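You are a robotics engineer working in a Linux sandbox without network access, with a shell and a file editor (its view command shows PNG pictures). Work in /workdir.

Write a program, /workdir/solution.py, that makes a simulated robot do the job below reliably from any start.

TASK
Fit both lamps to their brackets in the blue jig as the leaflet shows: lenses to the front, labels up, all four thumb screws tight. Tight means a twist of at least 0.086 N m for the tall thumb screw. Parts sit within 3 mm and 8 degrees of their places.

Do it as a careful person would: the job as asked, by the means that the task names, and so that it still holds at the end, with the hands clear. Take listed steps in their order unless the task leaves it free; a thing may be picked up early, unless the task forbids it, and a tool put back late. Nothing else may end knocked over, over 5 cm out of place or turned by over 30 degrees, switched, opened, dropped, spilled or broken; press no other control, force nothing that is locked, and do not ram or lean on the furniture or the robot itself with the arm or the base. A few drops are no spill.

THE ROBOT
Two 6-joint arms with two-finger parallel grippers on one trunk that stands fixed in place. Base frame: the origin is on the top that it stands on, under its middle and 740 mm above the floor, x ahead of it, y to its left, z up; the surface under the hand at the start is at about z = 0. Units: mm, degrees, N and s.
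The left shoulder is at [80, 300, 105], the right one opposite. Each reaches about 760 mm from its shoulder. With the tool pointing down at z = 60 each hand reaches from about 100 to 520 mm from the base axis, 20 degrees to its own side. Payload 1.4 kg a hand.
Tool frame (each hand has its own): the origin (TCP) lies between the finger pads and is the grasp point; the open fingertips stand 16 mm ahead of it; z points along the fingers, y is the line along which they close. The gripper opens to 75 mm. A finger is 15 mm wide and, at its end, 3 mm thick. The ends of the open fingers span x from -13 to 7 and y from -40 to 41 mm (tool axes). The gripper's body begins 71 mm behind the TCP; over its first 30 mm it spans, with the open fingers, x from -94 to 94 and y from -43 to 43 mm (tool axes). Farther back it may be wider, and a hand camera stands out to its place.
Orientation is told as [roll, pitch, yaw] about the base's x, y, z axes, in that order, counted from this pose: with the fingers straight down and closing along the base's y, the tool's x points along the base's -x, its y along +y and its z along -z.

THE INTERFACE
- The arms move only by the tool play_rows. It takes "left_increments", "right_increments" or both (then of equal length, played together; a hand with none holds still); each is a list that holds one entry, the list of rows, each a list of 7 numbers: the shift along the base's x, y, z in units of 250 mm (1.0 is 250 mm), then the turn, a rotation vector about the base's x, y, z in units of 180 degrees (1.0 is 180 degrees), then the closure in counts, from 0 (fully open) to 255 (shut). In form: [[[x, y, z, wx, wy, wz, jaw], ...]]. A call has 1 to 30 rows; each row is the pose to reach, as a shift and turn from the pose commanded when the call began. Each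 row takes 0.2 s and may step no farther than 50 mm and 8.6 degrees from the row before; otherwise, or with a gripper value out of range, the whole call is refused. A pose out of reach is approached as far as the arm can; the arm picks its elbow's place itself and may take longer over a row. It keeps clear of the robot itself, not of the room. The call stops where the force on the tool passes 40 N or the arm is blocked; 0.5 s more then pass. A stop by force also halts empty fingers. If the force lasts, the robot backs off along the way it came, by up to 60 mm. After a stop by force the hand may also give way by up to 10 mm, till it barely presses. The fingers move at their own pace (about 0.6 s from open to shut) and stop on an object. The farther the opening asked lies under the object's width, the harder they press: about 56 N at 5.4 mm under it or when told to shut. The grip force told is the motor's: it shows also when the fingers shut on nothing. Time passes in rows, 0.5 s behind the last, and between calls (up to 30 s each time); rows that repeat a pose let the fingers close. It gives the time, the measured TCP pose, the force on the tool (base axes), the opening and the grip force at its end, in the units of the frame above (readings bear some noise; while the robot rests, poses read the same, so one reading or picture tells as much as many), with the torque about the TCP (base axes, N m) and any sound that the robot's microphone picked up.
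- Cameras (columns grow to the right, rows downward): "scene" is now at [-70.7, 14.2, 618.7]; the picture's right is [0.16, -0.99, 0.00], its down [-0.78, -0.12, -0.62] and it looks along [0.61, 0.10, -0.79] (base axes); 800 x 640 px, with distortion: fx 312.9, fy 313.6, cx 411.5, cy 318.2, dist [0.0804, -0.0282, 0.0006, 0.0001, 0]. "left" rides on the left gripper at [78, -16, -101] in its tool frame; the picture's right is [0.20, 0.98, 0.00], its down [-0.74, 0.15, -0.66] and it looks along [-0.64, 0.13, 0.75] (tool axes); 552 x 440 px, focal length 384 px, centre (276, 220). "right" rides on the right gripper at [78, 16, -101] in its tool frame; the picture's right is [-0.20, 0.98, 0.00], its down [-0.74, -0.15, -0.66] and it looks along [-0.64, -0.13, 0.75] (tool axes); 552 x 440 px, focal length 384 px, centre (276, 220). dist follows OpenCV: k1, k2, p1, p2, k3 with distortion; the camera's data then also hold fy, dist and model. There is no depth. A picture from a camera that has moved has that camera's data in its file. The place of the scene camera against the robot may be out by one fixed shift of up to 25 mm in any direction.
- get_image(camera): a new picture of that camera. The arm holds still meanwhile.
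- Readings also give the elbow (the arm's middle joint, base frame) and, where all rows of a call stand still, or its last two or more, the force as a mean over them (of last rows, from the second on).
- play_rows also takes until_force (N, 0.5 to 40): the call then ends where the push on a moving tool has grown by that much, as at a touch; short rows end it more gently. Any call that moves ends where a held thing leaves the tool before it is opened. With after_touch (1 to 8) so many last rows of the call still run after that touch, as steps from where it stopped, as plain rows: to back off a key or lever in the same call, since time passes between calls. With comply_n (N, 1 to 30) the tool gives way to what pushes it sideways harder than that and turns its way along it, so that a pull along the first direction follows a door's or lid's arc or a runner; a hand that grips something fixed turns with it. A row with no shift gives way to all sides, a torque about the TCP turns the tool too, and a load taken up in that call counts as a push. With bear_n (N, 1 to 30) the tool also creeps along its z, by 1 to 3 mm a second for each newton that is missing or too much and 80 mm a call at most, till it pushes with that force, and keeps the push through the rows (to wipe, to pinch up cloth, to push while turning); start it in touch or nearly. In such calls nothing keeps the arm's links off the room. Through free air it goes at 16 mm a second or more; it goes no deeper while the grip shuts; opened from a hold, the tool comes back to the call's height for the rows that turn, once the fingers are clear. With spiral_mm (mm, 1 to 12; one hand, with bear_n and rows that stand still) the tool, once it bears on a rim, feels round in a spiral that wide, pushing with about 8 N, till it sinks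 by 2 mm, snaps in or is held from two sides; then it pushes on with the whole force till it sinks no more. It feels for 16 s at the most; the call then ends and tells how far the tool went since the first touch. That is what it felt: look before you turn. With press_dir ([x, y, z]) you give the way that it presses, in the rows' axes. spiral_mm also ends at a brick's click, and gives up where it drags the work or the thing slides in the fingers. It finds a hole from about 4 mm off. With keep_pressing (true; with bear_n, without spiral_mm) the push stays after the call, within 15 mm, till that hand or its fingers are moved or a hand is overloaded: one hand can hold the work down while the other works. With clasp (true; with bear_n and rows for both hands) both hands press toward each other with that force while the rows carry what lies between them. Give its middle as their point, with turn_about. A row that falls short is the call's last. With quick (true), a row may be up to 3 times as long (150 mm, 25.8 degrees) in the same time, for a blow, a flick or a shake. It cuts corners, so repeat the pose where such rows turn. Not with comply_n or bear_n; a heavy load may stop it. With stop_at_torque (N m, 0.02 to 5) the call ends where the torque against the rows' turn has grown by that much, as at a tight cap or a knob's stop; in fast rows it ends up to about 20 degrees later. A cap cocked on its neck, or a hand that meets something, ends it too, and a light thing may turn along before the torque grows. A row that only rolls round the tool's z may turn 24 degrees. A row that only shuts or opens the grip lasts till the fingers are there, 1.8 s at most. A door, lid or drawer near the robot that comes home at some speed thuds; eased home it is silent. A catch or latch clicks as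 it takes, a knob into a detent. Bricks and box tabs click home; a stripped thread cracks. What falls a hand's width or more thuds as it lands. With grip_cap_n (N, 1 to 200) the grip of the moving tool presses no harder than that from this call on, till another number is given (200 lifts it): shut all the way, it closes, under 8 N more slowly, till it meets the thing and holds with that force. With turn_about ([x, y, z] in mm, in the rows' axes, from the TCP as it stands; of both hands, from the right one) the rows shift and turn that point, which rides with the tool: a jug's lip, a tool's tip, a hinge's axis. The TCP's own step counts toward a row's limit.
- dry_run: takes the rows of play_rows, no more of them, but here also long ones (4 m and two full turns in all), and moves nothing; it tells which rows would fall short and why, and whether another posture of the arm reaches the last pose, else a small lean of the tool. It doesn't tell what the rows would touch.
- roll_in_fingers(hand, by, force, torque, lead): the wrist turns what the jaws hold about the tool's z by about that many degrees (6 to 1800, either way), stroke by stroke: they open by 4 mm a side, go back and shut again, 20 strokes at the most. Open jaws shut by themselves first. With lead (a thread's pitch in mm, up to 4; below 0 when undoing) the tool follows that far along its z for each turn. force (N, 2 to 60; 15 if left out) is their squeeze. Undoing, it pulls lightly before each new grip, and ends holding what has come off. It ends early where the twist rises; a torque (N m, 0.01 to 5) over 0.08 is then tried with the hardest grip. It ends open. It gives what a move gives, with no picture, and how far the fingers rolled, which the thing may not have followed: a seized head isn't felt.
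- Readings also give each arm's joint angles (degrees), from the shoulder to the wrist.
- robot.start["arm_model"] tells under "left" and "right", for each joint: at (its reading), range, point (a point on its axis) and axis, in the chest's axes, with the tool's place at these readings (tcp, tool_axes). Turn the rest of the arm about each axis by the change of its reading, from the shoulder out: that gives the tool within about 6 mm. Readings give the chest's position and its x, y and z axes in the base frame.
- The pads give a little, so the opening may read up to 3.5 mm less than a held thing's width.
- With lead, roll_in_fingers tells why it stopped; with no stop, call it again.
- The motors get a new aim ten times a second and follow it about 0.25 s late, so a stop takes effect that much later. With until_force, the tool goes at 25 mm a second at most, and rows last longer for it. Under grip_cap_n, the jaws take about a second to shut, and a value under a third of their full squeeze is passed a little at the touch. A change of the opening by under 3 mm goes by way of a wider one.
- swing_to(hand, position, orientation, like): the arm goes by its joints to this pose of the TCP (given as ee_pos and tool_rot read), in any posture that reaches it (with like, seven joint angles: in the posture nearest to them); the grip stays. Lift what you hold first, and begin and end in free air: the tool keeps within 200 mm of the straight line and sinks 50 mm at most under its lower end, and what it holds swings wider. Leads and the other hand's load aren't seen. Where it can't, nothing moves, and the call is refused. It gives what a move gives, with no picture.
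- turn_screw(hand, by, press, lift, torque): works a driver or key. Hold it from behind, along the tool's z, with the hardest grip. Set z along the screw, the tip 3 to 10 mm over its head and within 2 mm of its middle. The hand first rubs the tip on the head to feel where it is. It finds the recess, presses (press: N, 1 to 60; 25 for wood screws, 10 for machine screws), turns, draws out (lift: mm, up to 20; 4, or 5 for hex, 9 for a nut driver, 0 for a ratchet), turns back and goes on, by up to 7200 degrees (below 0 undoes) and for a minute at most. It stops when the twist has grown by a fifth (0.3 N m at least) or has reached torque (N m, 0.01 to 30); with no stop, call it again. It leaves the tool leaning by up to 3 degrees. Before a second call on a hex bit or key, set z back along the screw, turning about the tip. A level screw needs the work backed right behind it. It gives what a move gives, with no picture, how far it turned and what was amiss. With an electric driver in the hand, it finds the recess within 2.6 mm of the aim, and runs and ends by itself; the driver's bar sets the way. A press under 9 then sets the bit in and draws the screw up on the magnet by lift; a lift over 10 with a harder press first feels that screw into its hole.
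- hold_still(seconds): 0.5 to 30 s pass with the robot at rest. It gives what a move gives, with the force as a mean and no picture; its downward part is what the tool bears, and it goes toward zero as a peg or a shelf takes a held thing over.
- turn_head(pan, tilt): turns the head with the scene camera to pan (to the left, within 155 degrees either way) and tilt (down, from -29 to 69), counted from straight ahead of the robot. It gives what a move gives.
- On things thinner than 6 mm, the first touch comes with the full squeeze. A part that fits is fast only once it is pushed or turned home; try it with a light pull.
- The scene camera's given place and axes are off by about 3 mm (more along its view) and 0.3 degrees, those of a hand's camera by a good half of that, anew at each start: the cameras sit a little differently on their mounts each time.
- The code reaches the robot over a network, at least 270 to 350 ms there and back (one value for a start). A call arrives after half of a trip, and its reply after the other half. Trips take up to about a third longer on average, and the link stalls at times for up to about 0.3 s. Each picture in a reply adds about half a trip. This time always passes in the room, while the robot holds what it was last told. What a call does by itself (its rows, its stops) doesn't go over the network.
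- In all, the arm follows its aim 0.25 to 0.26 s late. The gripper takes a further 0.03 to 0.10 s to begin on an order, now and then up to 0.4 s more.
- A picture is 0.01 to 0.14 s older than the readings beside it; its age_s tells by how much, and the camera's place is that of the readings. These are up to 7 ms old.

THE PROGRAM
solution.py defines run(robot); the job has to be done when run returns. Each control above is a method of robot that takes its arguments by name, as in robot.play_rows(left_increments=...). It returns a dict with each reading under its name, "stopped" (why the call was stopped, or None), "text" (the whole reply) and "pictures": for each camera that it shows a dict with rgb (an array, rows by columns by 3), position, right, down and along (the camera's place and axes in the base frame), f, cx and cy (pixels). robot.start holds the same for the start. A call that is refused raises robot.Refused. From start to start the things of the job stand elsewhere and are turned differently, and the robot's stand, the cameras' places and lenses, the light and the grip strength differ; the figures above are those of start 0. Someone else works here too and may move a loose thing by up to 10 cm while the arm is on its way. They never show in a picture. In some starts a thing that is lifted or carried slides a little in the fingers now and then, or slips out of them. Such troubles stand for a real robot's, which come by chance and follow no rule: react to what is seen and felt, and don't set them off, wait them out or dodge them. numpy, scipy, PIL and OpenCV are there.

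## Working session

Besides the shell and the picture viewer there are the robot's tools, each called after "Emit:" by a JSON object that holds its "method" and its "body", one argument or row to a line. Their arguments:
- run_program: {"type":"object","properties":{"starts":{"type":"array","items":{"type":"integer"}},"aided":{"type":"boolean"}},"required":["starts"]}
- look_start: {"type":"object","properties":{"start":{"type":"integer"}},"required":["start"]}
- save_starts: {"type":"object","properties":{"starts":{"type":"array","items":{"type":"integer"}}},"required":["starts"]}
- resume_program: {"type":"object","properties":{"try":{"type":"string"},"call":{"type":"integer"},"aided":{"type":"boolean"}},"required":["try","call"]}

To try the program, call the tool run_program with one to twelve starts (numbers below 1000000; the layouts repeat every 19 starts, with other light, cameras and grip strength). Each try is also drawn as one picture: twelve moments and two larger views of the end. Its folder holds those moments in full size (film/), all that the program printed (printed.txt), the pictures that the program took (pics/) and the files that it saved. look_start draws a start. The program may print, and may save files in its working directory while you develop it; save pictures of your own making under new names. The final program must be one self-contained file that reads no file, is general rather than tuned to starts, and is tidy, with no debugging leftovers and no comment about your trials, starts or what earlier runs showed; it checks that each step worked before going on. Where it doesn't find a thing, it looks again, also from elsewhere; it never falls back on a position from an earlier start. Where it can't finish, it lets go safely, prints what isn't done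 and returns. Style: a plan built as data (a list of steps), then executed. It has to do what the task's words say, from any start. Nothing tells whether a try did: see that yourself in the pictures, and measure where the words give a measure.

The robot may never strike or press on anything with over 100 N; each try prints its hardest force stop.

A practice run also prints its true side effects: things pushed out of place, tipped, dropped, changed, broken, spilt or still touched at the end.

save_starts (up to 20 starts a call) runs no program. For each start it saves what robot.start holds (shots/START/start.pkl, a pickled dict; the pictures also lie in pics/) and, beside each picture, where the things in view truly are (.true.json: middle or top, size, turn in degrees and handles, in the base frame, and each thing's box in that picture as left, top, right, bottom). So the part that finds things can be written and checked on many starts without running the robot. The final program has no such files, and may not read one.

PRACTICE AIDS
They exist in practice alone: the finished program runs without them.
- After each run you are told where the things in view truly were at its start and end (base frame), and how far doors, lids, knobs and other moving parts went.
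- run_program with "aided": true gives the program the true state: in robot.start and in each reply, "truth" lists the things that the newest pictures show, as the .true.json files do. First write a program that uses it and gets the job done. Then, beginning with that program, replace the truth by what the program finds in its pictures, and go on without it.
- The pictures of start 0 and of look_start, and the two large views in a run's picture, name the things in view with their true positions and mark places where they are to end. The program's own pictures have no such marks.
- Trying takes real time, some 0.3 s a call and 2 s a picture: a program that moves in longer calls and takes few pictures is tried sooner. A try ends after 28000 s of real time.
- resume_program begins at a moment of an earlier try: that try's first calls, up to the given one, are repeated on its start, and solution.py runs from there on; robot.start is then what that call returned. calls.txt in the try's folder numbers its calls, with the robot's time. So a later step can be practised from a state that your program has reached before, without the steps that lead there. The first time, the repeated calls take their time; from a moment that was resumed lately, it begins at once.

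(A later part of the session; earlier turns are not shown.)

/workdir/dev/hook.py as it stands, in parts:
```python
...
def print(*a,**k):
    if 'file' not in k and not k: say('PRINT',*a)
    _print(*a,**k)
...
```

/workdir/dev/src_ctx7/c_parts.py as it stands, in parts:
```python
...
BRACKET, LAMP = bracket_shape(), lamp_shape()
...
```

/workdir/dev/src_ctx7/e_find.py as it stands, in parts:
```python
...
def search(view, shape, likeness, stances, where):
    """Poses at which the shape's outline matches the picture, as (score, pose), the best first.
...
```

```bash
cd /workdir && for s in 55 52; do echo == $s; grep -E "STROKE l|PRINT" runs/032_start$s/log.txt | cut -c1-190 | sed 's/helper.*hT//' ; done
```

```text
== 55
[178 463s] STROKE l 1 83 out 3.3 [1.49 0.98 2.88] spin -75 twist 0.085 19.4 lag [ 0.09  0.65  0.82  0.43  0.6  -0.76]  [0.14, 0.05, -0.02] 
[180 472s] STROKE l 1 165 out 3.1 [1.28 0.64 3.68] spin -75 twist 0.115 19.4 lag [ 0.31  0.98  0.92 -0.51  0.84 -0.48]  [0.04, -0.01, 0.0] 
[182 480s] STROKE l 1 248 out 3.0 [1.18 0.07 3.37] spin -75 twist 0.075 19.4 lag [ 0.34  1.31  1.03 -1.41  0.98 -0.27]  [0.02, 0.04, -0.02] 
[194 516s] STROKE l 1 329 out 2.8 [1.15 1.3  2.89] spin -74 twist 0.097 19.4 lag [ 0.15  1.44  1.32 -2.02  0.55 -0.56]  [0.08, 0.14, 0.09] 
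[197 524s] STROKE l 1 411 out 2.7 [1.56 1.3  3.38] spin -75 twist 0.097 19.4 lag [ 0.33  1.39  1.31 -1.87  0.81 -0.42]  [0.1, 0.12, 0.16] [('lamp', [441.0, 11
[199 532s] STROKE l 1 494 out 2.5 [1.38 2.81 4.2 ] spin -75 twist 0.127 19.4 lag [ 0.31  1.34  1.38 -1.87  0.27 -0.3 ]  [-0.04, 0.19, 0.13] 
[201 540s] STROKE l 1 576 out 2.3 [1.77 1.1  3.48] spin -75 twist 0.085 19.4 lag [ 0.46  1.33  1.24 -1.64  1.01 -0.29]  [-0.06, 0.09, 0.14] 
[203 549s] STROKE l 1 658 out 2.2 [1.82 1.72 3.5 ] spin -75 twist 0.086 19.4 lag [ 0.3   1.2   1.04 -0.88  0.45 -0.53]  [-0.1, 0.15, 0.14] 
[205 557s] STROKE l 1 741 out 2.0 [1.77 1.72 3.2 ] spin -75 twist 0.076 19.4 lag [ 0.22  1.47  1.1  -1.53  0.25 -0.18]  [-0.09, 0.19, 0.18] 
[208 565s] STROKE l 1 823 out 1.9 [2.29 1.69 2.8 ] spin -75 twist 0.136 19.4 lag [ 0.25  1.42  1.17 -1.44  0.47 -0.14]  [-0.16, 0.05, 0.19] [('lamp', [441.0, 
[210 574s] STROKE l 1 906 out 1.7 [1.89 1.93 2.  ] spin -75 twist 0.095 19.4 lag [ 0.24  1.13  1.34 -1.44  0.73  0.19]  [-0.2, 0.14, 0.28] 
[212 582s] STROKE l 1 989 out 1.5 [1.88 2.17 1.8 ] spin -75 twist 0.106 19.4 lag [ 0.14  1.15  1.28 -1.29  0.45 -0.05]  [-0.23, 0.17, 0.2] 
[214 590s] STROKE l 1 1071 out 1.4 [2.05 2.06 1.61] spin -75 twist 0.094 19.4 lag [ 0.1   1.53  1.38 -2.1   0.33  0.02]  [-0.16, 0.11, 0.28] 
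[216 598s] STROKE l 1 1154 out 1.2 [1.8  3.16 2.12] spin -75 twist 0.116 19.4 lag [ 0.05  1.37  1.34 -1.73 -0.13  0.01]  [-0.24, 0.07, 0.25] 
[219 607s] STROKE l 1 1237 out 1.1 [2.07 3.84 2.03] spin -76 twist 0.046 19.4 lag [-0.01  1.05  1.24 -0.85 -0.34  0.1 ]  [-0.24, 0.11, 0.37] [('lamp', [441.0,
[221 616s] STROKE l 1 1320 out 0.9 [1.44 3.77 1.93] spin -75 twist 0.095 19.4 lag [ 0.02  1.29  1.44 -1.89 -0.28  0.3 ]  [-0.21, 0.13, 0.21] 
[223 624s] STROKE l 1 1403 out 0.7 [1.82 4.15 2.04] spin -76 twist 0.157 19.4 lag [ 0.01  1.07  1.27 -1.07 -0.44  0.42]  [-0.21, 0.04, 0.28] 
[225 633s] STROKE l 1 1486 out 0.7 [1.66 3.35 1.63] spin -75 twist 0.116 19.4 lag [ 0.05  1.42  1.43 -2.06 -0.14  0.26]  [-0.22, 0.06, 0.31] 
[227 642s] STROKE l 1 1569 out 0.7 [1.76 3.41 1.83] spin -75 twist 0.087 19.4 lag [ 0.03  1.18  1.21 -1.17 -0.28  0.18]  [-0.2, 0.1, 0.18] 
[230 650s] STROKE l 1 1651 out 0.7 [1.23 4.37 1.63] spin -75 twist 0.087 19.4 lag [-0.04  1.29  1.6  -2.18 -0.41  0.2 ]  [-0.24, 0.07, 0.31] [('lamp', [441.0,
[232 659s] STROKE l 1 1734 out 0.7 [1.22 4.66 2.14] spin -75 twist 0.137 19.4 lag [-0.03  1.03  1.36 -1.21 -0.63  0.08]  [-0.29, 0.01, 0.22] 
[234 667s] STROKE l 1 1816 out 0.7 [0.77 3.5  2.03] spin -75 twist 0.227 19.4 lag [ 0.02  1.26  1.27 -1.61 -0.43 -0.19]  [-0.27, 0.0, 0.16] 
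[236 675s] STROKE l 1 1897 out 0.7 [-0.02  3.46  2.51] spin -74 twist 0.490 19.4 lag [ 0.16  1.32  1.42 -2.02 -0.22 -1.29]  [-0.15, -0.24, 0.14] 
[238 684s] STROKE l 1 1978 out 0.7 [0.61 0.9  2.68] spin -73 twist 0.672 19.4 lag [ 0.6   1.62  1.34 -2.32  1.02 -2.18]  [-0.03, -0.2, -0.01] 
[241 692s] STROKE l 1 2059 out 0.7 [-0.06  2.8   1.7 ] spin -74 twist 0.613 19.4 lag [ 0.13  1.21  1.4  -1.82  0.07 -1.53]  [-0.12, -0.32, 0.09] [('lamp', [44
[283 812s] STROKE l 0 75 out 3.3 [2.28 1.52 5.31] spin -60 twist 0.009 19.8 lag [-0.05 -0.5   1.41 -2.17 -1.03  0.51]  [0.11, 0.04, 0.03] 
[285 820s] STROKE l 0 151 out 3.2 [2.01 1.24 4.81] spin -60 twist 0.024 19.4 lag [-0.1  -0.43  1.12 -1.61 -0.94  0.13]  [0.12, 0.03, 0.05] 
[287 827s] STROKE l 0 226 out 3.0 [2.64 1.83 4.49] spin -61 twist 0.036 19.8 lag [ 0.04 -0.77  1.05 -0.95 -0.6   0.21]  [0.1, 0.0, 0.0] 
[299 862s] STROKE l 0 302 out 2.9 [1.16 3.83 4.84] spin -61 twist 0.049 19.4 lag [-0.45 -1.16  0.99 -0.4  -1.75  0.23]  [0.06, -0.21, 0.07] 
[302 870s] STROKE l 0 378 out 2.7 [1.71 2.55 4.13] spin -61 twist 0.023 19.4 lag [-0.36 -0.93  1.17 -1.1  -1.32  0.27]  [0.01, -0.13, 0.09] [('bracket', [298.
[304 878s] STROKE l 0 454 out 2.6 [1.59 2.78 3.94] spin -61 twist -0.005 19.8 lag [-0.43 -0.92  0.99 -0.69 -1.43  0.22]  [-0.01, -0.15, 0.04] 
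[306 886s] STROKE l 0 530 out 2.4 [1.2  3.3  3.57] spin -61 twist -0.025 19.4 lag [-0.76 -1.01  1.05 -0.66 -1.94  0.3 ]  [-0.09, -0.21, 0.02] 
[308 894s] STROKE l 0 606 out 2.3 [0.92 3.42 4.16] spin -61 twist 0.002 19.4 lag [-0.45 -1.04  0.92 -0.55 -1.69  0.5 ]  [-0.1, -0.18, 0.05] 
[310 903s] STROKE l 0 681 out 2.1 [0.89 4.02 4.17] spin -61 twist -0.034 19.8 lag [-0.51 -1.29  1.16 -0.73 -1.85  0.4 ]  [-0.05, -0.2, 0.0] 
[313 910s] STROKE l 0 757 out 2.0 [1.22 3.05 3.46] spin -61 twist 0.034 19.4 lag [-0.43 -1.16  1.18 -1.03 -1.46  0.74]  [-0.08, -0.16, 0.04] [('bracket', [298
[315 919s] STROKE l 0 833 out 1.8 [1.14 3.41 3.46] spin -61 twist 0.002 19.4 lag [-0.43 -1.15  0.92 -0.34 -1.52  0.23]  [-0.06, -0.17, 0.02] 
[317 928s] STROKE l 0 909 out 1.7 [0.55 4.23 3.09] spin -61 twist -0.003 19.8 lag [-0.75 -1.43  0.96 -0.13 -2.02  0.33]  [-0.09, -0.18, -0.01] 
[319 937s] STROKE l 0 985 out 1.5 [0.62 4.28 3.09] spin -61 twist 0.015 19.4 lag [-0.83 -1.18  0.78  0.1  -2.23  0.22]  [-0.17, -0.27, -0.02] 
[321 945s] STROKE l 0 1061 out 1.4 [0.53 4.36 3.38] spin -61 twist -0.018 19.4 lag [-0.6  -1.34  0.95 -0.25 -1.99  0.46]  [-0.17, -0.27, -0.03] 
[324 953s] STROKE l 0 1138 out 1.2 [0.97 3.67 2.98] spin -61 twist -0.017 19.8 lag [-0.56 -0.98  0.68  0.04 -1.8   0.29]  [-0.14, -0.18, 0.03] [('bracket', [2
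[326 962s] STROKE l 0 1214 out 1.1 [0.15 5.32 2.92] spin -61 twist -0.008 19.4 lag [-0.96 -1.51  0.89  0.23 -2.6   0.17]  [-0.14, -0.32, 0.06] 
[328 969s] STROKE l 0 1289 out 0.9 [0.55 4.57 2.82] spin -61 twist -0.001 19.4 lag [-0.89 -1.26  1.19 -0.74 -2.48  0.33]  [-0.12, -0.31, 0.02] 
[330 977s] STROKE l 0 1365 out 0.8 [0.88 4.54 2.89] spin -60 twist 0.052 19.4 lag [-0.51 -1.56  1.34 -0.73 -1.86 -0.12]  [0.02, -0.31, 0.04] 
[332 984s] STROKE l 0 1440 out 0.7 [0.57 4.34 2.69] spin -60 twist 0.065 19.4 lag [-0.52 -1.5   1.14 -0.48 -1.82  0.  ]  [-0.02, -0.29, 0.05] 
[335 992s] STROKE l 0 1516 out 0.7 [0.66 4.34 2.59] spin -60 twist 0.093 19.4 lag [-0.57 -1.48  1.16 -0.48 -1.87 -0.03]  [-0.08, -0.26, 0.04] [('bracket', [29
[337 1000s] STROKE l 0 1591 out 0.7 [1.81 1.99 2.56] spin -60 twist 0.379 19.4 lag [-0.21 -0.64  1.32 -1.68 -1.16 -0.5 ]  [-0.07, -0.21, -0.03] 
[339 1008s] STROKE l 0 1664 out 0.7 [ 2.42 -0.2   2.12] spin -59 twist 0.456 19.4 lag [ 0.17 -0.27  1.47 -2.47 -0.24 -1.28]  [0.09, -0.31, -0.09] 
[341 1016s] STROKE l 0 1739 out 0.7 [0.8  2.96 3.08] spin -59 twist 0.377 19.4 lag [-0.3  -0.92  1.26 -1.28 -1.58 -1.1 ]  [0.14, -0.34, -0.11] 
[343 1023s] STROKE l 0 1813 out 0.7 [0.91 2.71 2.98] spin -60 twist 0.335 19.4 lag [-0.38 -0.61  1.   -0.91 -1.68 -1.35]  [0.02, -0.36, -0.14] 
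[346 1031s] STROKE l 0 1888 out 0.7 [0.68 2.89 2.99] spin -59 twist 0.278 19.4 lag [-0.43 -0.77  1.18 -1.2  -1.79 -1.26]  [0.05, -0.34, -0.13] [('bracket', [2
[348 1038s] STROKE l 0 1962 out 0.7 [0.84 2.85 2.77] spin -60 twist 0.245 19.4 lag [-0.27 -1.    1.11 -0.85 -1.38 -1.19]  [0.02, -0.39, -0.15] 
[350 1046s] STROKE l 0 2037 out 0.7 [1.1  2.76 2.98] spin -59 twist 0.329 19.4 lag [-0.35 -0.78  1.31 -1.45 -1.62 -1.11]  [0.02, -0.37, -0.11] 
[394 1173s] PRINT Could not fit and tighten the rear lamp's right screw: the fingers lost the screw's head.
[420 1250s] PRINT Could not fit and tighten the rear lamp's right screw: the fingers lost the screw's head.
[448 1330s] PRINT Could not fit and tighten the rear lamp's right screw: the fingers lost the screw's head.
== 52
[183 464s] STROKE l 1 82 out 3.3 [-0.63  3.66  2.86] spin -67 twist 0.231 19.5 lag [-0.08  0.7   1.97 -2.56 -0.11 -0.62]  [0.09, 0.1, 0.02] 
[185 472s] STROKE l 1 164 out 3.1 [-0.29  3.51  2.89] spin -67 twist 0.230 19.2 lag [-0.2   0.72  1.64 -1.82 -0.5  -0.72]  [0.1, 0.07, 0.02] 
[187 481s] STROKE l 1 246 out 3.0 [0.12 1.48 2.61] spin -67 twist 0.206 19.5 lag [ 0.22  0.72  1.58 -1.74  0.85 -1.18]  [0.14, 0.13, 0.05] 
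[199 516s] STROKE l 1 328 out 2.8 [-0.11  2.28  2.17] spin -67 twist 0.218 19.2 lag [-0.14  0.74  1.46 -1.47 -0.11 -1.19]  [-0.12, -0.17, -0.03] 
[202 524s] STROKE l 1 410 out 2.7 [-0.93  4.61  2.89] spin -67 twist 0.270 19.8 lag [-0.11  0.49  1.83 -1.95 -0.51 -0.49]  [0.0, -0.15, -0.13] [('bracket', [4
[204 533s] STROKE l 1 493 out 2.5 [-0.83  4.37  3.12] spin -67 twist 0.239 19.2 lag [-0.17  0.73  1.71 -2.08 -0.83 -0.65]  [0.16, -0.08, -0.07] 
[206 541s] STROKE l 1 574 out 2.3 [-0.71  4.72  3.08] spin -67 twist 0.148 19.2 lag [ 0.08  0.62  2.04 -2.48 -0.19 -0.9 ]  [0.05, -0.05, -0.13] 
[208 550s] STROKE l 1 657 out 2.2 [-0.69  4.22  2.39] spin -68 twist 0.199 19.2 lag [-0.06  0.16  1.45 -0.54 -0.34 -0.99]  [0.07, 0.02, -0.01] 
[210 558s] STROKE l 1 739 out 2.0 [-0.85  4.32  2.7 ] spin -67 twist 0.174 19.5 lag [-0.03  0.77  1.93 -2.62 -0.44 -0.57]  [-0.02, -0.06, -0.12] 
[213 567s] STROKE l 1 821 out 1.9 [-1.12  4.54  2.6 ] spin -67 twist 0.191 19.2 lag [ 0.    0.23  1.57 -0.99 -0.41 -1.01]  [0.07, -0.04, -0.09] [('bracket', [
[215 575s] STROKE l 1 903 out 1.7 [-1.12  5.13  2.8 ] spin -67 twist 0.189 19.2 lag [ 0.1   0.49  2.   -2.3  -0.31 -0.73]  [0.04, -0.08, -0.1] 
[217 584s] STROKE l 1 985 out 1.5 [-1.1   4.99  2.53] spin -67 twist 0.149 19.5 lag [-0.07  0.59  1.83 -2.04 -0.74 -1.06]  [0.06, -0.07, 0.01] 
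[219 592s] STROKE l 1 1067 out 1.4 [-0.95  4.9   2.29] spin -67 twist 0.231 19.5 lag [ 0.06  0.54  1.96 -2.33 -0.33 -0.31]  [-0.08, -0.06, -0.12] 
[221 602s] STROKE l 1 1149 out 1.2 [-0.95  3.83  2.59] spin -66 twist 0.204 19.2 lag [ 0.25  0.75  1.91 -2.5   0.1  -1.44]  [0.05, 0.02, -0.13] 
[224 611s] STROKE l 1 1230 out 1.1 [-0.3   2.61  1.94] spin -67 twist 0.178 19.2 lag [ 0.33  0.9   1.85 -2.71  0.61 -0.63]  [0.18, -0.01, -0.1] [('bracket', [
[226 619s] STROKE l 1 1312 out 0.9 [-0.77  3.62  1.69] spin -66 twist 0.197 19.2 lag [ 0.1   0.81  1.86 -2.47 -0.09 -1.31]  [0.07, 0.02, -0.09] 
[228 628s] STROKE l 1 1394 out 0.7 [-1.06  5.04  2.46] spin -67 twist 0.183 19.2 lag [-0.08  0.52  1.49 -1.28 -1.04 -0.99]  [0.01, -0.08, 0.01] 
[230 636s] STROKE l 1 1476 out 0.7 [-1.06  4.53  2.21] spin -67 twist 0.221 19.5 lag [ 0.14  0.82  2.   -2.9  -0.31 -0.63]  [0.02, -0.08, -0.1] 
[232 644s] STROKE l 1 1557 out 0.7 [-1.04  4.37  2.33] spin -67 twist 0.220 19.2 lag [ 0.07  0.91  1.86 -2.75 -0.55 -0.87]  [0.0, -0.07, 0.07] 
[235 653s] STROKE l 1 1640 out 0.7 [ 1.16 -0.52  0.33] spin -67 twist 0.310 19.2 lag [ 0.15  1.18  1.06 -1.37  0.81 -1.13]  [0.17, 0.11, -0.08] [('bracket', [
[237 662s] STROKE l 1 1721 out 0.7 [-1.07  3.56  1.42] spin -67 twist 0.228 19.2 lag [-0.04  0.8   1.68 -2.18 -0.45 -1.26]  [0.07, -0.06, -0.05] 
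[239 670s] STROKE l 1 1802 out 0.7 [-0.54  3.8   2.02] spin -66 twist 0.398 19.2 lag [ 0.09  1.03  1.85 -2.66 -0.37 -1.9 ]  [0.09, -0.21, -0.14] 
[241 679s] STROKE l 1 1883 out 0.7 [-1.66  5.27  1.96] spin -65 twist 0.418 19.2 lag [-0.03  0.81  2.17 -2.97 -0.78 -2.44]  [0.08, -0.32, -0.14] 
[243 688s] STROKE l 1 1963 out 0.7 [-0.18  1.74  0.74] spin -66 twist 0.479 19.2 lag [ 0.28  1.02  1.9  -2.8   0.82 -1.99]  [0.07, -0.19, -0.19] 
[246 696s] STROKE l 1 2044 out 0.7 [-0.95  4.95  2.34] spin -66 twist 0.469 19.2 lag [ 0.12  0.51  1.76 -1.56 -0.48 -2.28]  [0.06, -0.33, -0.18] [('bracket', 
[314 880s] STROKE l 0 82 out 3.3 [-0.37  1.57  5.47] spin -52 twist 0.150 19.5 lag [ 0.41 -1.15  1.08 -1.73 -0.01 -1.18]  [0.03, 0.13, 0.04] 
[316 888s] STROKE l 0 164 out 3.1 [1.54 0.53 2.11] spin -52 twist 0.188 19.2 lag [-0.17 -1.28  1.19 -1.22  0.14 -1.65]  [0.01, 0.08, 0.03] 
[318 897s] STROKE l 0 246 out 3.0 [1.41 0.2  2.49] spin -52 twist 0.179 19.5 lag [ 0.17 -1.35  1.49 -1.91  0.62 -1.71]  [0.05, 0.1, -0.02] 
[330 931s] STROKE l 0 328 out 2.8 [1.19 0.69 2.91] spin -52 twist 0.171 19.2 lag [ 0.2  -1.26  1.27 -1.67  0.43 -1.1 ]  [0.07, -0.09, 0.04] 
[333 940s] STROKE l 0 409 out 2.7 [1.05 0.86 1.51] spin -51 twist 0.277 19.5 lag [-0.12 -1.62  1.4  -1.3   0.21 -2.14]  [-0.07, -0.09, 0.1] [('bracket', [298.
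[335 944s] STROKE l 0 409 out 2.5 [0.64 0.58 1.42] spin -52 twist 0.001 34.5 lag [ 0.   -0.02 -0.02  0.04  0.    0.  ]  [0.09, 0.12, 0.05] 
[335 944s] PRINT Could not fit and tighten the front lamp's left screw: the fingers lost the screw's head.
[369 1029s] STROKE l 0 491 out 2.5 [1.02 1.83 2.93] spin -52 twist 0.171 19.2 lag [-0.1  -1.33  1.09 -1.14 -0.38 -1.68]  [0.11, -0.03, 0.03] 
[371 1038s] STROKE l 0 573 out 2.3 [1.17 1.84 2.12] spin -52 twist 0.234 19.5 lag [-0.16 -1.53  1.15 -0.93 -0.3  -2.13]  [-0.11, -0.04, -0.03] 
[373 1041s] STROKE l 0 573 out 2.2 [0.37 1.96 2.03] spin -52 twist 0.032 34.5 lag [ 0.13 -0.04  0.03 -0.04  0.11  0.08]  [0.01, 0.14, 0.03] 
[373 1041s] PRINT Could not fit and tighten the front lamp's left screw: the fingers lost the screw's head.
[408 1127s] STROKE l 0 656 out 2.2 [1.52 0.19 3.28] spin -53 twist 0.155 19.2 lag [ 0.44 -0.91  1.07 -1.82  0.58 -0.65]  [-0.12, 0.09, -0.12] [('bracket', [29
[410 1135s] STROKE l 0 738 out 2.0 [1.12 0.76 2.11] spin -52 twist 0.166 19.2 lag [-0.03 -1.24  1.22 -1.61 -0.01 -1.2 ]  [-0.12, -0.02, -0.06] 
[412 1144s] STROKE l 0 819 out 1.9 [1.1  1.12 0.92] spin -51 twist 0.269 19.5 lag [-0.17 -1.71  1.42 -1.27  0.01 -2.33]  [0.01, -0.02, -0.1] 
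[414 1147s] STROKE l 0 819 out 1.7 [0.11 1.35 1.24] spin -52 twist 0.009 33.5 lag [ 0.01  0.06 -0.02 -0.01 -0.11  0.05]  [0.19, 0.11, -0.02] 
[414 1147s] PRINT Could not fit and tighten the front lamp's left screw: the fingers lost the screw's head.
```

```bash
cd /workdir && grep -E "^\[(33[1-5]) " runs/032_start52/log.txt | cut -c1-260; grep -E "^33[3-5]" runs/032_start52/calls.txt | cut -c1-300; echo; grep -B3 "PRINT.*left screw" runs/032_start54/log.txt | cut -c1-230; grep -h NOTE runs/032_*/log.txt | cut -c1-250 | sed 's/^\[[0-9 s]*\] *//' | sort | uniq -c | sort -rn | head -30
```

```text
[331 937s]     play l 13 at [295.76 124.92 108.78] q-cmd [ 0.63 -1.09  0.91 -0.82  0.87  1.77] open 19.5 55.3 F [-5.0, -2.3, 0.4]
[332 940s]     play l 11 at [296.17 125.61 109.1 ] q-cmd [ 0.2   1.48 -1.55  1.21 -0.28  2.1 ] open 19.5 54.7 F [10.1, -8.7, 0.1]
[333 940s] STROKE l 0 409 out 2.7 [1.05 0.86 1.51] spin -51 twist 0.277 19.5 lag [-0.12 -1.62  1.4  -1.3   0.21 -2.14] helper [  3.22 -19.43  64.61] hT [-0.07, -0.09, 0.1] [('bracket', [298.0, 71.0, 93.0], 89.0, 3), ('lamp', [304.0, 72.0, 109.0], -90.0, 89), (
[334 943s]   NOTE play_rows {'left hand out of reach, approached as far as the arm can': "row 1 (row 1: the arm can't take that pose from this posture; short by 0.0 mm and 3.0 degrees)"}
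[335 944s]     play l 13 at [295.87 125.53 108.71] q-cmd [  9.34 -56.04  59.59 -85.18  19.18   0.65] open 34.5 0.1 F [0.5, 0.7, -0.2]
[335 944s] STROKE l 0 409 out 2.5 [0.64 0.58 1.42] spin -52 twist 0.001 34.5 lag [ 0.   -0.02 -0.02  0.04  0.    0.  ] helper [  3.1  -19.82  64.53] hT [0.09, 0.12, 0.05] 
[335 944s] PRINT Could not fit and tighten the front lamp's left screw: the fingers lost the screw's head.
333 940.3 s get_image
334 942.6 s play_rows
335 943.6 s swing_to

[280 810s]   NOTE play_rows {'left hand out of reach, approached as far as the arm can': "row 1 (row 1: the arm can't take that pose from this posture; short by 0.0 mm and 3.0 degrees)"}
[281 812s]     play l 13 at [433.02  70.77 108.75] q-cmd [   7.04  -35.66   74.8  -109.45   21.39  -10.56] open 34.3 0.0 F [0.6, 0.5, -0.6]
[281 812s] STROKE l 1 2273 out 0.7 [ 2.18 -1.43 -0.18] spin -57 twist 0.010 34.3 lag [-0.    0.   -0.04  0.07 -0.1  -0.05] helper [  2.64 -19.72  65.97] hT [0.14, -0.01, -0.24] 
[281 812s] PRINT Could not fit and tighten the rear lamp's left screw: the fingers lost the screw's head.
--
[314 896s]   NOTE play_rows {'left hand out of reach, approached as far as the arm can': "row 1 (row 1: the arm can't take that pose from this posture; short by 0.0 mm and 3.0 degrees)"}
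[315 897s]     play l 13 at [432.56  71.67 108.93] q-cmd [   6.89  -35.79   74.63 -108.73   21.    -10.86] open 34.0 0.1 F [0.8, -0.2, -0.8]
[315 897s] STROKE l 1 2352 out 0.7 [ 1.99 -1.97  0.22] spin -57 twist -0.001 34.0 lag [0. 0. 0. 0. 0. 0.] helper [  4.73 -19.54  64.45] hT [0.19, 0.14, -0.05] 
[315 897s] PRINT Could not fit and tighten the rear lamp's left screw: the fingers lost the screw's head.
--
[455 1351s]   NOTE play_rows {'left hand out of reach, approached as far as the arm can': "row 1 (row 1: the arm can't take that pose from this posture; short by 0.0 mm and 4.0 degrees)"}
[456 1352s]     play l 13 at [295.94  73.39 113.18] q-cmd [ 13.65 -52.97  55.76 -80.3   32.78   0.36] open 34.0 0.1 F [-0.8, 1.3, 0.5]
[456 1352s] STROKE l 0 2055 out 0.7 [ 5.55 -2.15  0.55] spin -36 twist -0.030 34.0 lag [0. 0. 0. 0. 0. 0.] helper [  3.81 -20.69  63.99] hT [0.16, 0.08, 0.02] 
[456 1352s] PRINT Could not fit and tighten the front lamp's left screw: the fingers lost the screw's head.
--
[488 1438s]   NOTE play_rows {'left hand out of reach, approached as far as the arm can': "row 1 (row 1: the arm can't take that pose from this posture; short by 0.0 mm and 4.0 degrees)"}
[489 1439s]     play l 13 at [296.32  73.4  112.12] q-cmd [ 14.11 -52.45  55.39 -79.44  33.49  -0.8 ] open 34.0 0.1 F [0.1, 0.6, 0.0]
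[489 1439s] STROKE l 0 2136 out 0.7 [ 4.15 -1.87  0.26] spin -36 twist -0.030 34.0 lag [0. 0. 0. 0. 0. 0.] helper [  4.17 -18.98  66.35] hT [0.13, 0.1, 0.01] 
[489 1439s] PRINT Could not fit and tighten the front lamp's left screw: the fingers lost the screw's head.
      5 NOTE play_rows {'left hand out of reach, approached as far as the arm can': "row 1 (row 1: the arm can't take that pose from this posture; short by 0.0 mm and 3.0 degrees)"}
      2 NOTE play_rows {'left hand out of reach, approached as far as the arm can': "row 1 (row 1: the arm can't take that pose from this posture; short by 0.0 mm and 4.0 degrees)"}
      1 NOTE swing_to {'stopped (right hand)': 'the held thing left the tool; the commanded pose is now the measured one'}
      1 NOTE play_rows {'stopped in row 8 (right hand)': 'the held thing left the tool; the commanded pose is now the measured one'}
      1 NOTE play_rows {'stopped in row 12 (right hand)': 'the held thing left the tool; the commanded pose is now the measured one'}
      1 NOTE play_rows {'stopped in row 10 (right hand)': 'the held thing left the tool; the commanded pose is now the measured one'}
```

```bash
cd /workdir && echo 53; awk '/===== 5/{f=1} f' runs/032_start53/log.txt | grep -v "  play" | cut -c1-200 | head -40; echo 57; awk '/===== 3/{f=1} f' runs/032_start57/log.txt | grep -v "  play" | cut -c1-230 | head -48
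```

```text
53
[120 285s] ===== 5 put a lamp into the front bracket
[122 290s]   sight LAMP share 0.81 n 239 at [375.06 373.55  34.01] moved [-0.24 -0.59  0.71  0.23 -0.6  -9.35]
[124 296s]   settle left 1 calls [-0.28  0.23 -0.29  0.07  0.05  0.01] bias [ 0.04 -0.16 -0.21 -0.09 -0.06 -0.03]
[125 296s]   sight LAMP share 0.90 n 320 at [374.95 372.86  34.49] moved [-0.11 -0.69  0.48 -0.2  -0.11 -0.65]
[125 296s] > take
[126 301s]   settle left 1 calls [-0.19  0.54 -0.07  0.02 -0.09  0.2 ] bias [ 0.08 -0.12 -0.27 -0.03 -0.07 -0.07]
[127 306s]   ease left [ 5.57  3.48  5.16  0.89 -1.1   0.12] 
[130 310s]   sight LAMP share 0.62 n 222 at [380.52 374.4   79.23] moved [ 4.48 -2.88  1.18 -3.2   6.1   1.98]
[130 310s]   sight LAMP share 0.62 n 223 at [380.54 374.41  79.21] moved [ 3.36 -2.76  5.   -3.17  6.09  1.99]
[130 310s]   sight LAMP share 0.39 n 148 at [381.8  374.83  71.84] moved [ 3.2  -2.19  2.42 -0.73 -2.86  3.74]
[130 310s]   sight LAMP share 0.62 n 222 at [380.52 374.4   79.23] moved [ 7.61 -3.46  2.29 -4.61 -2.79  2.11]
[130 310s]   sight LAMP share 0.62 n 223 at [380.53 374.41  79.21] moved [ 0.14 -2.16  3.29 -1.76 14.94  1.87]
[130 310s] PRINT Could not put a lamp into the front bracket: the part is no longer in the fingers as it was.
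[131 314s]   ease left [ 0.95  0.16  0.24 -0.14 -0.09 -0.02] 
[133 317s] > survey
[136 322s]     BRACKET [436.51  71.37  61.7 ] head 0 lean 0 True 0
[136 322s]     BRACKET [298.99  69.32  61.35] head 0 lean 0 True 0
[136 322s]     LAMP [436.71  70.43 108.07] head 0 lean 0 True 0
[136 322s]     SCREW [292.29 -52.02  12.5 ] head 0 lean 0 False 0
[136 322s]     SCREW [173.88 -82.97  20.5 ] head 0 lean 0 False 0
[136 322s]     SCREW [155.71 -36.01  20.5 ] head 0 lean 0 False 0
[136 322s]     SCREW [ 191.71 -129.59   20.5 ] head 0 lean 0 False 0
[136 322s] TRUTH [('bracket', [435, 70, 90], 90.0, 0), ('lamp', [441, 69, 108], -90.0, 90), ('bracket', [299, 70, 90], -90.0, 0), ('lamp', [268, 592, 159], -35.0, 92), ('screw', [192, -130, 17], -69.0
[136 322s] > lower_into
[138 329s]   sight LAMP share 0.32 n 98 at [294.82  67.83 165.77] moved [-1.5  -1.07  2.49 -2.77  2.17 -0.63]
[138 329s]   sight LAMP share 0.52 n 151 at [300.87  66.6  158.18] moved [ 3.51 -2.27 -1.24 -3.75  6.06  2.6 ]
[138 329s]   sight LAMP share 0.43 n 127 at [300.69  66.21 155.12] moved [ 2.02 -2.63  0.53 -2.01  2.13  1.1 ]
[138 329s]   sight LAMP share 0.52 n 152 at [300.81  66.56 158.25] moved [ 7.71 -2.36 -4.   -3.65 -2.92  2.76]
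[138 329s]   sight LAMP share 0.45 n 147 at [304.8   68.79 159.86] moved [ 4.13 -0.06 -1.19  0.49  3.13  5.15]
[138 329s] PRINT Could not put a lamp into the front bracket: the part is no longer in the fingers as it was.
[139 331s] > survey
[142 338s]     BRACKET [436.51  71.37  61.7 ] head 0 lean 0 True 0
[142 338s]     BRACKET [298.99  69.32  61.35] head 0 lean 0 True 0
[142 338s]     LAMP [436.71  70.43 108.07] head 0 lean 0 True 0
[142 338s]     SCREW [292.06 -51.64  12.5 ] head 0 lean 0 False 0
[142 338s]     SCREW [173.88 -82.97  20.5 ] head 0 lean 0 False 0
[142 338s]     SCREW [ 191.71 -129.59   20.5 ] head 0 lean 0 False 0
[142 338s]     SCREW [155.71 -36.01  20.5 ] head 0 lean 0 False 0
[142 338s] TRUTH [('bracket', [435, 70, 90], 90.0, 0), ('lamp', [441, 69, 108], -90.0, 90), ('bracket', [299, 70, 90], -90.0, 0), ('lamp', [270, 597, 156], -33.0, 93), ('screw', [192, -130, 17], -69.0
[142 338s] > lower_into
57
[68 162s] ===== 3 put a bracket into the front nest
[70 166s]   sight BRACKET share 0.93 n 177 at [195.37 195.64   0.03] moved [ 0.46  0.34  0.03  0.18  0.05 -2.12]
[72 173s]   settle left 1 calls [-1.22  0.58 -1.8   0.06  0.26  0.01] bias [ 0.01 -0.08 -0.06 -0.14 -0.01 -0.02]
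[73 173s]   sight BRACKET share 0.83 n 188 at [194.57 196.1    0.05] moved [-0.81  0.47  0.02  0.21  0.06  0.29]
[73 173s] > take
[76 181s]   settle left 2 calls [-0.43 -0.58 -0.77 -0.05  0.03 -0.19] bias [-0.05 -0.22 -0.24  0.03  0.08 -0.01]
[77 185s]   ease left [ 0.32 -1.    1.77 -0.22 -0.2   0.15] 
[80 188s]   sight BRACKET share 0.95 n 204 at [193.79 196.83  45.38] moved [-0.61  0.18 -0.4  -0.59  0.21 -0.3 ]
[80 188s] TAKEN [0.47 0.45 0.9  0.48 0.46 0.18] 1.0
[80 188s] > lower_into
[82 192s]   sight BRACKET share 0.77 n 119 at [294.32  23.62 103.04] moved [ 0.16  0.02 -0.08 -0.79  0.42 -0.51]
[82 192s]   sight BRACKET share 0.78 n 121 at [294.35  23.63 103.03] moved [-0.92 -0.01  3.75 -0.81  0.44 -0.49]
[82 192s]   sight BRACKET share 0.74 n 112 at [295.91  26.35 101.2 ] moved [-0.74  2.68  6.73  1.79  0.46  1.51]
[82 192s]   sight BRACKET share 0.78 n 121 at [294.25  23.6  103.1 ] moved [ 5.79  0.14  1.75 -0.69 -8.42 -0.47]
[82 192s]   sight BRACKET share 0.72 n 108 at [295.98  25.79 101.24] moved [-4.92  2.01 -0.78 -0.09  9.55 -0.05]
[84 201s]   settle left 2 calls [ 0.32 -0.23  1.76 -0.08 -0.06  0.06] bias [-0.04 -0.26  0.14 -0.14  0.09  0.  ]
[85 201s]   sight BRACKET share 0.77 n 114 at [292.52  22.49  85.34] moved [-0.21  0.02  0.13 -0.32 -0.   -0.63]
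[85 201s]   sight BRACKET share 0.84 n 113 at [295.98  25.65  81.33] moved [ 2.15  3.07 -0.02  1.07 -2.11  0.56]
[85 201s]   sight BRACKET share 0.84 n 117 at [296.33  25.71  80.88] moved [ 1.13  3.01  4.33  1.33 -2.57  0.85]
[85 201s]   sight BRACKET share 0.73 n 105 at [293.72  24.23  84.06] moved [ 6.7   1.85  0.63 -0.45 -8.76 -1.23]
[85 201s]   sight BRACKET share 0.85 n 117 at [296.29  25.73  80.95] moved [-3.19  3.09 -3.16  0.96  6.34  0.88]
[85 201s]   sight NEST share 0.96 n 177 at [293.08  22.13  61.9 ] moved [ 0.08 -0.59  0.19 -0.15 -0.34 -0.24]
[86 206s]   settle left 1 calls [-0.07  0.33  0.86 -0.18 -0.05  0.2 ] bias [-0.02 -0.17  0.08 -0.12  0.1  -0.06]
[88 214s]   ease left [-1.15  0.9   7.58 -0.46 -0.34 -0.17] [-0. -0. -4.]
[89 219s]   ease left [-0.04 -0.07 -4.11  0.39  0.38 -0.06] 
[90 219s] LOWERED False 0 [-0.49  0.35 18.13  0.39  0.38 -0.06] [('bracket', [294.0, 16.0, 113.0], -90.0, 2)]
[90 219s] > lower_into
[92 221s]   sight BRACKET share 0.84 n 126 at [290.8   22.17 102.18] moved [-0.75 -0.15  1.15  1.85  1.93  1.15]
[94 229s]   settle left 2 calls [ 1.21  0.39 -0.23 -0.03  0.1  -0.01] bias [ 0.03 -0.12 -0.1   0.    0.15  0.07]
[95 229s]   sight BRACKET share 0.80 n 131 at [292.88  22.4   83.01] moved [ 0.58 -0.13 -0.62  1.73 -0.36  1.84]
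[95 229s]   sight BRACKET share 0.82 n 135 at [294.05  22.53  81.55] moved [ 0.7   0.14  1.77  1.85 -1.41  2.01]
[95 229s]   sight BRACKET share 0.82 n 135 at [294.41  22.57  81.14] moved [-0.27  0.37  6.18  1.84 -1.68  1.98]
[95 229s]   sight BRACKET share 0.81 n 134 at [293.53  22.47  82.2 ] moved [ 7.5  -0.08  0.68  1.82 -9.76  2.07]
[95 229s]   sight BRACKET share 0.82 n 137 at [294.4   22.55  81.15] moved [-5.11  0.16 -1.79  1.81  7.17  1.81]
[95 229s]   sight NEST share 0.97 n 184 at [292.99  21.91  62.15] moved [-0.   -0.81  0.43 -0.17 -0.35 -0.23]
[98 240s]   settle left 3 calls [ 0.24  0.91 -2.54  0.16  0.38 -0.02] bias [ 0.01 -0.27  0.04 -0.08  0.2  -0.02]
[100 249s]   ease left [-0.7   0.95  7.5   0.06 -0.5  -0.37] [-0. -0. -4.]
[101 254s]   ease left [ 0.25  0.24  0.69 -0.13 -0.13  0.09] 
[102 254s] LOWERED False -1.5 [-1.32  0.19 22.62 -0.13 -0.13  0.09] [('bracket', [292.0, 19.0, 118.0], -93.0, 4)]
[102 254s] > lower_into
[104 256s]   sight BRACKET share 0.77 n 139 at [294.63  19.52 103.89] moved [ 0.35  0.1  -0.55  0.37 -1.07  0.11]
[104 256s]   sight BRACKET share 0.82 n 146 at [296.59  19.49 101.58] moved [ 1.21  0.44  0.98  0.24 -2.39 -0.09]
[104 256s]   sight BRACKET share 0.82 n 146 at [296.68  19.5  101.47] moved [-0.06  0.91  5.66  0.26 -2.4  -0.06]
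[104 256s]   sight BRACKET share 0.77 n 140 at [294.44  19.51 104.13] moved [ 6.5  -0.01  1.95 -0.06 -9.81  0.77]
[104 256s]   sight BRACKET share 0.82 n 147 at [296.7   19.51 101.45] moved [-4.89  0.47 -2.48  0.73  6.34 -0.77]
[105 261s]   settle left 1 calls [ 0.13  0.12  0.1   0.02 -0.17  0.06] bias [-0.01 -0.23 -0.01 -0.04  0.14 -0.05]
[106 261s]   sight BRACKET share 0.85 n 149 at [294.15  22.13  84.62] moved [-0.26 -0.05  0.49 -0.15  0.71  0.15]
[106 261s]   sight NEST share 0.97 n 166 at [293.98  22.66  61.82] moved [ 0.98 -0.06  0.11 -0.22 -0.31 -0.  ]
```

```bash
cd /workdir && cat > dev/s_take.py <<'E'
import glob,re,sys
for f in sorted(glob.glob('/workdir/runs/03[12]_*/log.txt')):
    L=open(f).read().split('\n'); step=''
    for i,l in enumerate(L):
        if '=====' in l: step=l
        if '> take' in l and 'lamp' in step:
            out=[]; last=None
            for m in L[i+1:i+45]:
                if 'settle' in m: last=m
                if ' ease ' in m and last: out.append(re.search(r'\[([^\]]*)\] bias',last).group(1).split()[:3]+['|']+re.search(r'left \[([^\]]*)\]',m).group(1).split()); last=None
                if 'TAKEN' in m or 'PRINT' in m: break
            at=[x for x in L[:i] if 'sight LAMP' in x][-1]
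            print(f.split('/')[3],re.search(r'at \[([^\]]*)\]',at).group(1),' ;; '.join(' '.join(o) for o in out),m[m.index(']')+1:][:70])
E
python dev/s_take.py
```

```text
031_start38 399.55 151.23  34.78 -0.68 0.24 -0.16 | -1.38 0.73 -0.67 0.12 -0.12 -0.01  TAKEN [-1.62 -0.17  0.55 -0.5  -0.41 -0.68] 71.2
031_start38 394.04 268.48  33.52 -0.17 0.8 0.49 | 6.7 0.85 4.83 0.67 -1.53 0.11 ;; -0.39 -0.54 0.63 | 4.09 2.73 4.42 0.94 -1.06 0.08 ;; -0.74 -0.28 -0.38 | 0.69 -0.04 0.04 0.15 0.08 0.12  TAKEN [-0.01 -0.3  -0.88  0.4  -0.45  0.22] 71.2
031_start39 363.14 247.71  34.22 0.35 -0.31 0.51 | -0.54 0.93 -1.29 0.01 0.13 -0.02  TAKEN [-1.68 -0.3  -1.34  0.12 -0.45 -0.13] 71.3
031_start40 364.14 110.58  33.36 -1.37 0.01 -1.66 | -0.06 0.8 0.23 0.09 -0.15 0.15  TAKEN [-6.54 -0.49  2.65  0.48  7.86 -0.2 ] 67.8
031_start40 407.05 211.69  31.88 0.09 -0.06 0.93 | 1.1 -0.1 -0.63 0.19 0.02 0.06  TAKEN [-0.11 -0.41 -1.21  0.42 -0.33 -0.15] 71.4
031_start41 421.57 229.94  34.35 -0.3 0.8 0.11 | -0.07 0.52 0.55 -0. -0.16 0.02  TAKEN [-0.86 -0.25  0.63  0.04  0.13 -0.37] 71.0
031_start41 395.63 335.38  34.11 -0.82 0.25 -0.08 | -0.91 -0.3 -0.67 0.06 0.1 -0.17  TAKEN [-1.33 -0.28 -0.82  0.25 -0.27 -0.13] 71.0
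031_start42 425.36 143.08  35.3  -0.03 -0.49 0.92 | -0.27 0.96 -0.6 0.24 0.1 0.06  TAKEN [-1.19 -0.46 -0.35 -0.06  0.19 -0.9 ] 71.0
031_start42 336.79 272.72  33.93 0.09 0.17 0.2 | -1.82 -0.55 -0.28 0. 0.27 -0.04  TAKEN [-2.62 -0.49 -0.84  0.36 -0.62 -0.09] 71.4
031_start43 432.19 198.82  34.25 0.88 0.1 -0.25 | 0.13 1. 0.55 0.08 -0.16 0.15  TAKEN [-0.96 -0.36  0.94  0.33  0.27 -0.01] 71.2
031_start43 323.63 280.51  34.35 0.39 -0.12 0.55 | -0.65 -0.48 -0.12 -0.17 0.14 -0.07  TAKEN [-1.15 -0.24 -0.68  0.08 -0.53  0.23] 71.2
031_start44 397.08 150.05  34.18 -1.11 0.08 -0.17 | -1.78 -4.28 6.14 -1.94 0.15 -0.29 ;; 0.86 -0.93 1.36 | -1.27 0.17 -1.04 -0.18 -0.06 0.2  TAKEN [-2.55 -0.28 -0.71 -0.36 -0.28 -0.57] 71.5
031_start44 432.36 302.33  33.99 -0.66 -0.57 0.09 | 4.06 2.01 5.46 0.41 -1.08 -0.11 ;; -0.51 -0.43 -0.11 | 2.69 2.28 5.37 0.51 -1.06 0.14 ;; 0.42 0.68 0.06 | 3.91 2.22 5.46 0.62 -1.11 0.09  PRINT Could not put a lamp into the front bracket: the fingers do not
031_start44 430.55 302.38  34.16 0.47 -0.4 -0.21 | 1.41 0.41 1.46 0.04 -0.15 -0.08  TAKEN [ 1.36 -0.4   0.54  0.24 -0.06 -0.53] 71.2
031_start45 358.54 130.18  34.21 0.47 -1.04 0.2 | -0.41 0.95 1.4 -0.09 -0.35 -0.12  TAKEN [-0.21 -0.32  1.22  0.08  0.23 -0.5 ] 71.3
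031_start45 352.32 228.52  33.79 -0.15 0.07 -0.64 | -0.82 -0.27 0.55 -0.06 -0.14 -0.27  TAKEN [-1.38 -0.17  0.26 -0.13 -0.04 -0.35] 71.3
031_start46 355.11 190.23  34.09 0.07 0.12 0.13 | -1.88 0.68 -1.35 0.18 0.17 -0.22  TAKEN [-3.34 -0.47  0.02  0.24 -0.29 -0.44] 71.1
031_start46 479.92 315.91  33.6  0.12 0.11 0.83 | -1.38 -0.29 -2.44 -0.09 0.48 -0.05 ;; -0.14 -0.64 0.35 | -2.1 -0.3 -3.4 0.09 0.66 -0.05 ;; 0.16 0.45 -0.29 | -0.88 -0.22 -2.25 -0.12 0.32 -0.04  TAKEN [-2.36 -0.3  -2.18  0.1  -0.57 -0.33] 71.4
031_start48 402.59 172.52  33.15 0.32 -0.23 0.5 | -1.02 0.76 -1.9 0.16 0.44 -0.02  TAKEN [-2.91 -0.4  -1.2  -0.15 -0.62 -0.22] 71.3
031_start48 365.14 265.65  32.83 0.21 -0.3 0.92 | -0.47 0.23 -0.31 0.09 0.14 -0.06  TAKEN [-1.31 -0.54 -0.41  0.37 -0.38  0.05] 71.3
031_start51 427.08 304.21  38.03 1.58 0.08 2.3 | -1.51 -0.75 -3.86 0.15 0.5 -0.11 ;; 0.52 0.46 0.39 | -2.45 -0.27 -4.34 0.06 0.78 -0.27 ;; 0.52 -0.14 1.68 | -0.45 -0.17 -3.23 0.15 0.63 -0.13  PRINT Could not put a lamp into the rear bracket: the fingers do not 
031_start51 426.99 304.31  37.65 -0.13 -0.05 -0.05 | -2.36 -0.55 -3.84 0.14 0.55 -0.19 ;; 0.81 0.13 0.6 | -2.26 0.1 -2.26 0.08 0.61 -0.22 ;; 0.22 0.08 -0.02 | -2.04 -1.34 -4. 0.02 0.93 -0.24  PRINT Could not put a lamp into the rear bracket: the fingers do not 
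031_start51 427.03 304.73  37.74 -0.48 -0.29 -0.04 | -1.42 0.26 -3.04 0.03 0.74 -0.04 ;; 0.25 -0.42 -0.72 | -2.41 -0.14 -2.65 -0.06 0.55 -0.14 ;; -0.1 0.84 0.5 | -3.07 -0.01 -4.29 0.12 0.87 -0.12  PRINT Could not put a lamp into the rear bracket: the fingers do not 
032_start52 354.88 286.61  34.19 0.15 0.14 0.31 | -1.04 0.54 -0.15 -0.07 -0.01 -0.29  TAKEN [-1.39 -0.36 -0.28  0.31 -0.3  -0.17] 71.2
032_start52 438.07 254.1   34.69 0.12 0.26 -1.11 | 0.31 0.07 1.61 -0. -0.26 -0.16  TAKEN [ 0.7  -0.37  1.42  0.32  0.23  0.17] 71.2
032_start53 311.42 242.7   34.59 -0.91 0.04 0.71 | -0.45 0.4 0.15 0.1 -0.02 -0.12  TAKEN [-1.11 -0.25 -0.04 -0.13 -0.25 -0.17] 71.2
032_start53 374.95 372.86  34.49 -0.19 0.54 -0.07 | 5.57 3.48 5.16 0.89 -1.1 0.12  PRINT Could not put a lamp into the front bracket: the part is no lon
032_start54 369.69 183.97  33.82 0.36 -0.81 -0.61 | -0.37 1.36 0.77 0.01 -0.23 -0.05  TAKEN [-0.31 -0.34  0.82  0.16  0.01 -0.69] 71.3
032_start54 460.3  298.43  33.21 -0.16 0.59 0.31 | 1.01 0.31 5.87 -0.36 -0.44 0.12 ;; -0.82 0.11 -0.57 | 2.65 0.87 6.39 0.29 -0.85 -0.07 ;; -0.54 -0.08 -1.13 | 0.37 -1.02 6.26 -0.34 -0.59 -0.1  PRINT Could not put a lamp into the front bracket: the fingers do not
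032_start54 458.39 298.89  33.47 0.13 0.39 -0.88 | 1.2 0.82 2.74 -0.1 -0.52 0.08  TAKEN [ 0.85 -0.36  2.25  0.36  0.3   0.05] 71.3
032_start55 407.9  287.41  34.49 0.01 -0.29 -0.34 | -0.96 0.18 -1.34 -0.05 0.31 -0.18  TAKEN [-1.17 -0.33 -2.22  0.32 -0.78 -0.24] 71.4
032_start55 393.83 414.78  35.12 -0.74 -0.17 0.38 | 2.66 3.55 4.39 1. -0.66 0.02  TAKEN [-0.21 -2.25  2.26  5.6   1.08 -0.31] 69.9
032_start58 351.25 134.73  34.25 -0.72 -0.42 -0.7 | -0.21 0.82 -0.34 -0. 0.18 0.03  TAKEN [-1.02 -0.33 -1.2   0.48 -0.64 -0.01] 71.4
032_start58 362.42 247.85  34.08 -1.78 0.76 -0.29 | 0.91 0.59 -0.41 0.13 0.34 -0.05  TAKEN [-0.   -0.22 -1.94  0.33 -0.85  0.76] 71.4
032_start59 364.47 109.66  34.14 -0.15 -0.41 0.16 | 0.14 0.36 0.79 0.01 -0.18 0.09  TAKEN [-0.33 -0.35  1.16 -0.6   0.26 -0.95] 71.0
032_start59 407.63 211.38  31.94 -0.6 0.82 0.51 | 1.73 0.89 -0.63 0.2 0.12 0.13  TAKEN [-0.68 -0.41 -2.01  0.69 -0.53  0.66] 71.0
032_start60 420.75 231.01  34.14 0.68 -0.51 0.53 | 0.74 0.4 -0.4 0.06 -0.08 -0.23  TAKEN [-0.93 -0.23 -0.74 -0.12 -0.04 -0.47] 71.2
032_start60 394.52 334.76  34.09 0.11 0.21 0.74 | -0.49 0.67 -1.29 0.07 0.19 -0.1  TAKEN [-1.18 -0.21 -1.83  0.07 -0.41 -0.1 ] 71.4
032_start61 426.53 142.95  35.66 -0.95 0.22 0.38 | 1.69 -2.26 3.03 -0.85 -0.86 -0.08  TAKEN [ 0.11  1.34  1.38 -7.52  1.49 -0.07] 70.2
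032_start61 337.61 272.67  34.33 1.4 0.28 0.87 | -2.35 -0.82 0.26 0.05 0.21 0.08  TAKEN [-2.89 -0.31 -0.07  0.17 -0.63  0.22] 71.4
032_start63 396.73 150.22  34.05 -0.6 -0.77 0.41 | -1.04 0. -1.36 -0.07 0.25 0.05  TAKEN [-1.16 -0.5  -1.58  0.16 -0.54 -0.5 ] 71.2
032_start63 431.72 302.04  34.09 0.69 0.35 -0.46 | 0.11 0.44 2.4 -0.02 -0.22 0.04  TAKEN [ 0.55 -0.52  1.72  0.43 -0.07  0.47] 71.2
032_start66 267.46 131.27  34.77 0.04 -0.31 0.84 | -0.7 1.15 -1.38 0.35 0.12 -0.19  TAKEN [-1.84 -0.34 -1.03 -0.06 -0.39 -0.7 ] 71.3
032_start66 375.07 152.05  34.34 0.48 0.26 -0.34 | -1.23 -0.13 -2.48 0.17 0.35 -0.16  TAKEN [-1.96 -0.29 -2.48  0.26 -0.51  0.02] 71.3
032_start69 381.01 277.68  33.67 0.06 0.21 -0.85 | -1.56 0.28 1.05 0.23 -0.04 -0.08  TAKEN [-0.6  -0.49  0.46  0.58 -0.08 -0.2 ] 71.1
032_start69 392.17 437.35  33.27 0.32 0.39 -0. | -0.21 0.47 0.4 0.36 -0.04 0.16  TAKEN [-0.71 -0.43 -0.16  0.49 -0.28  0.39] 71.1
```

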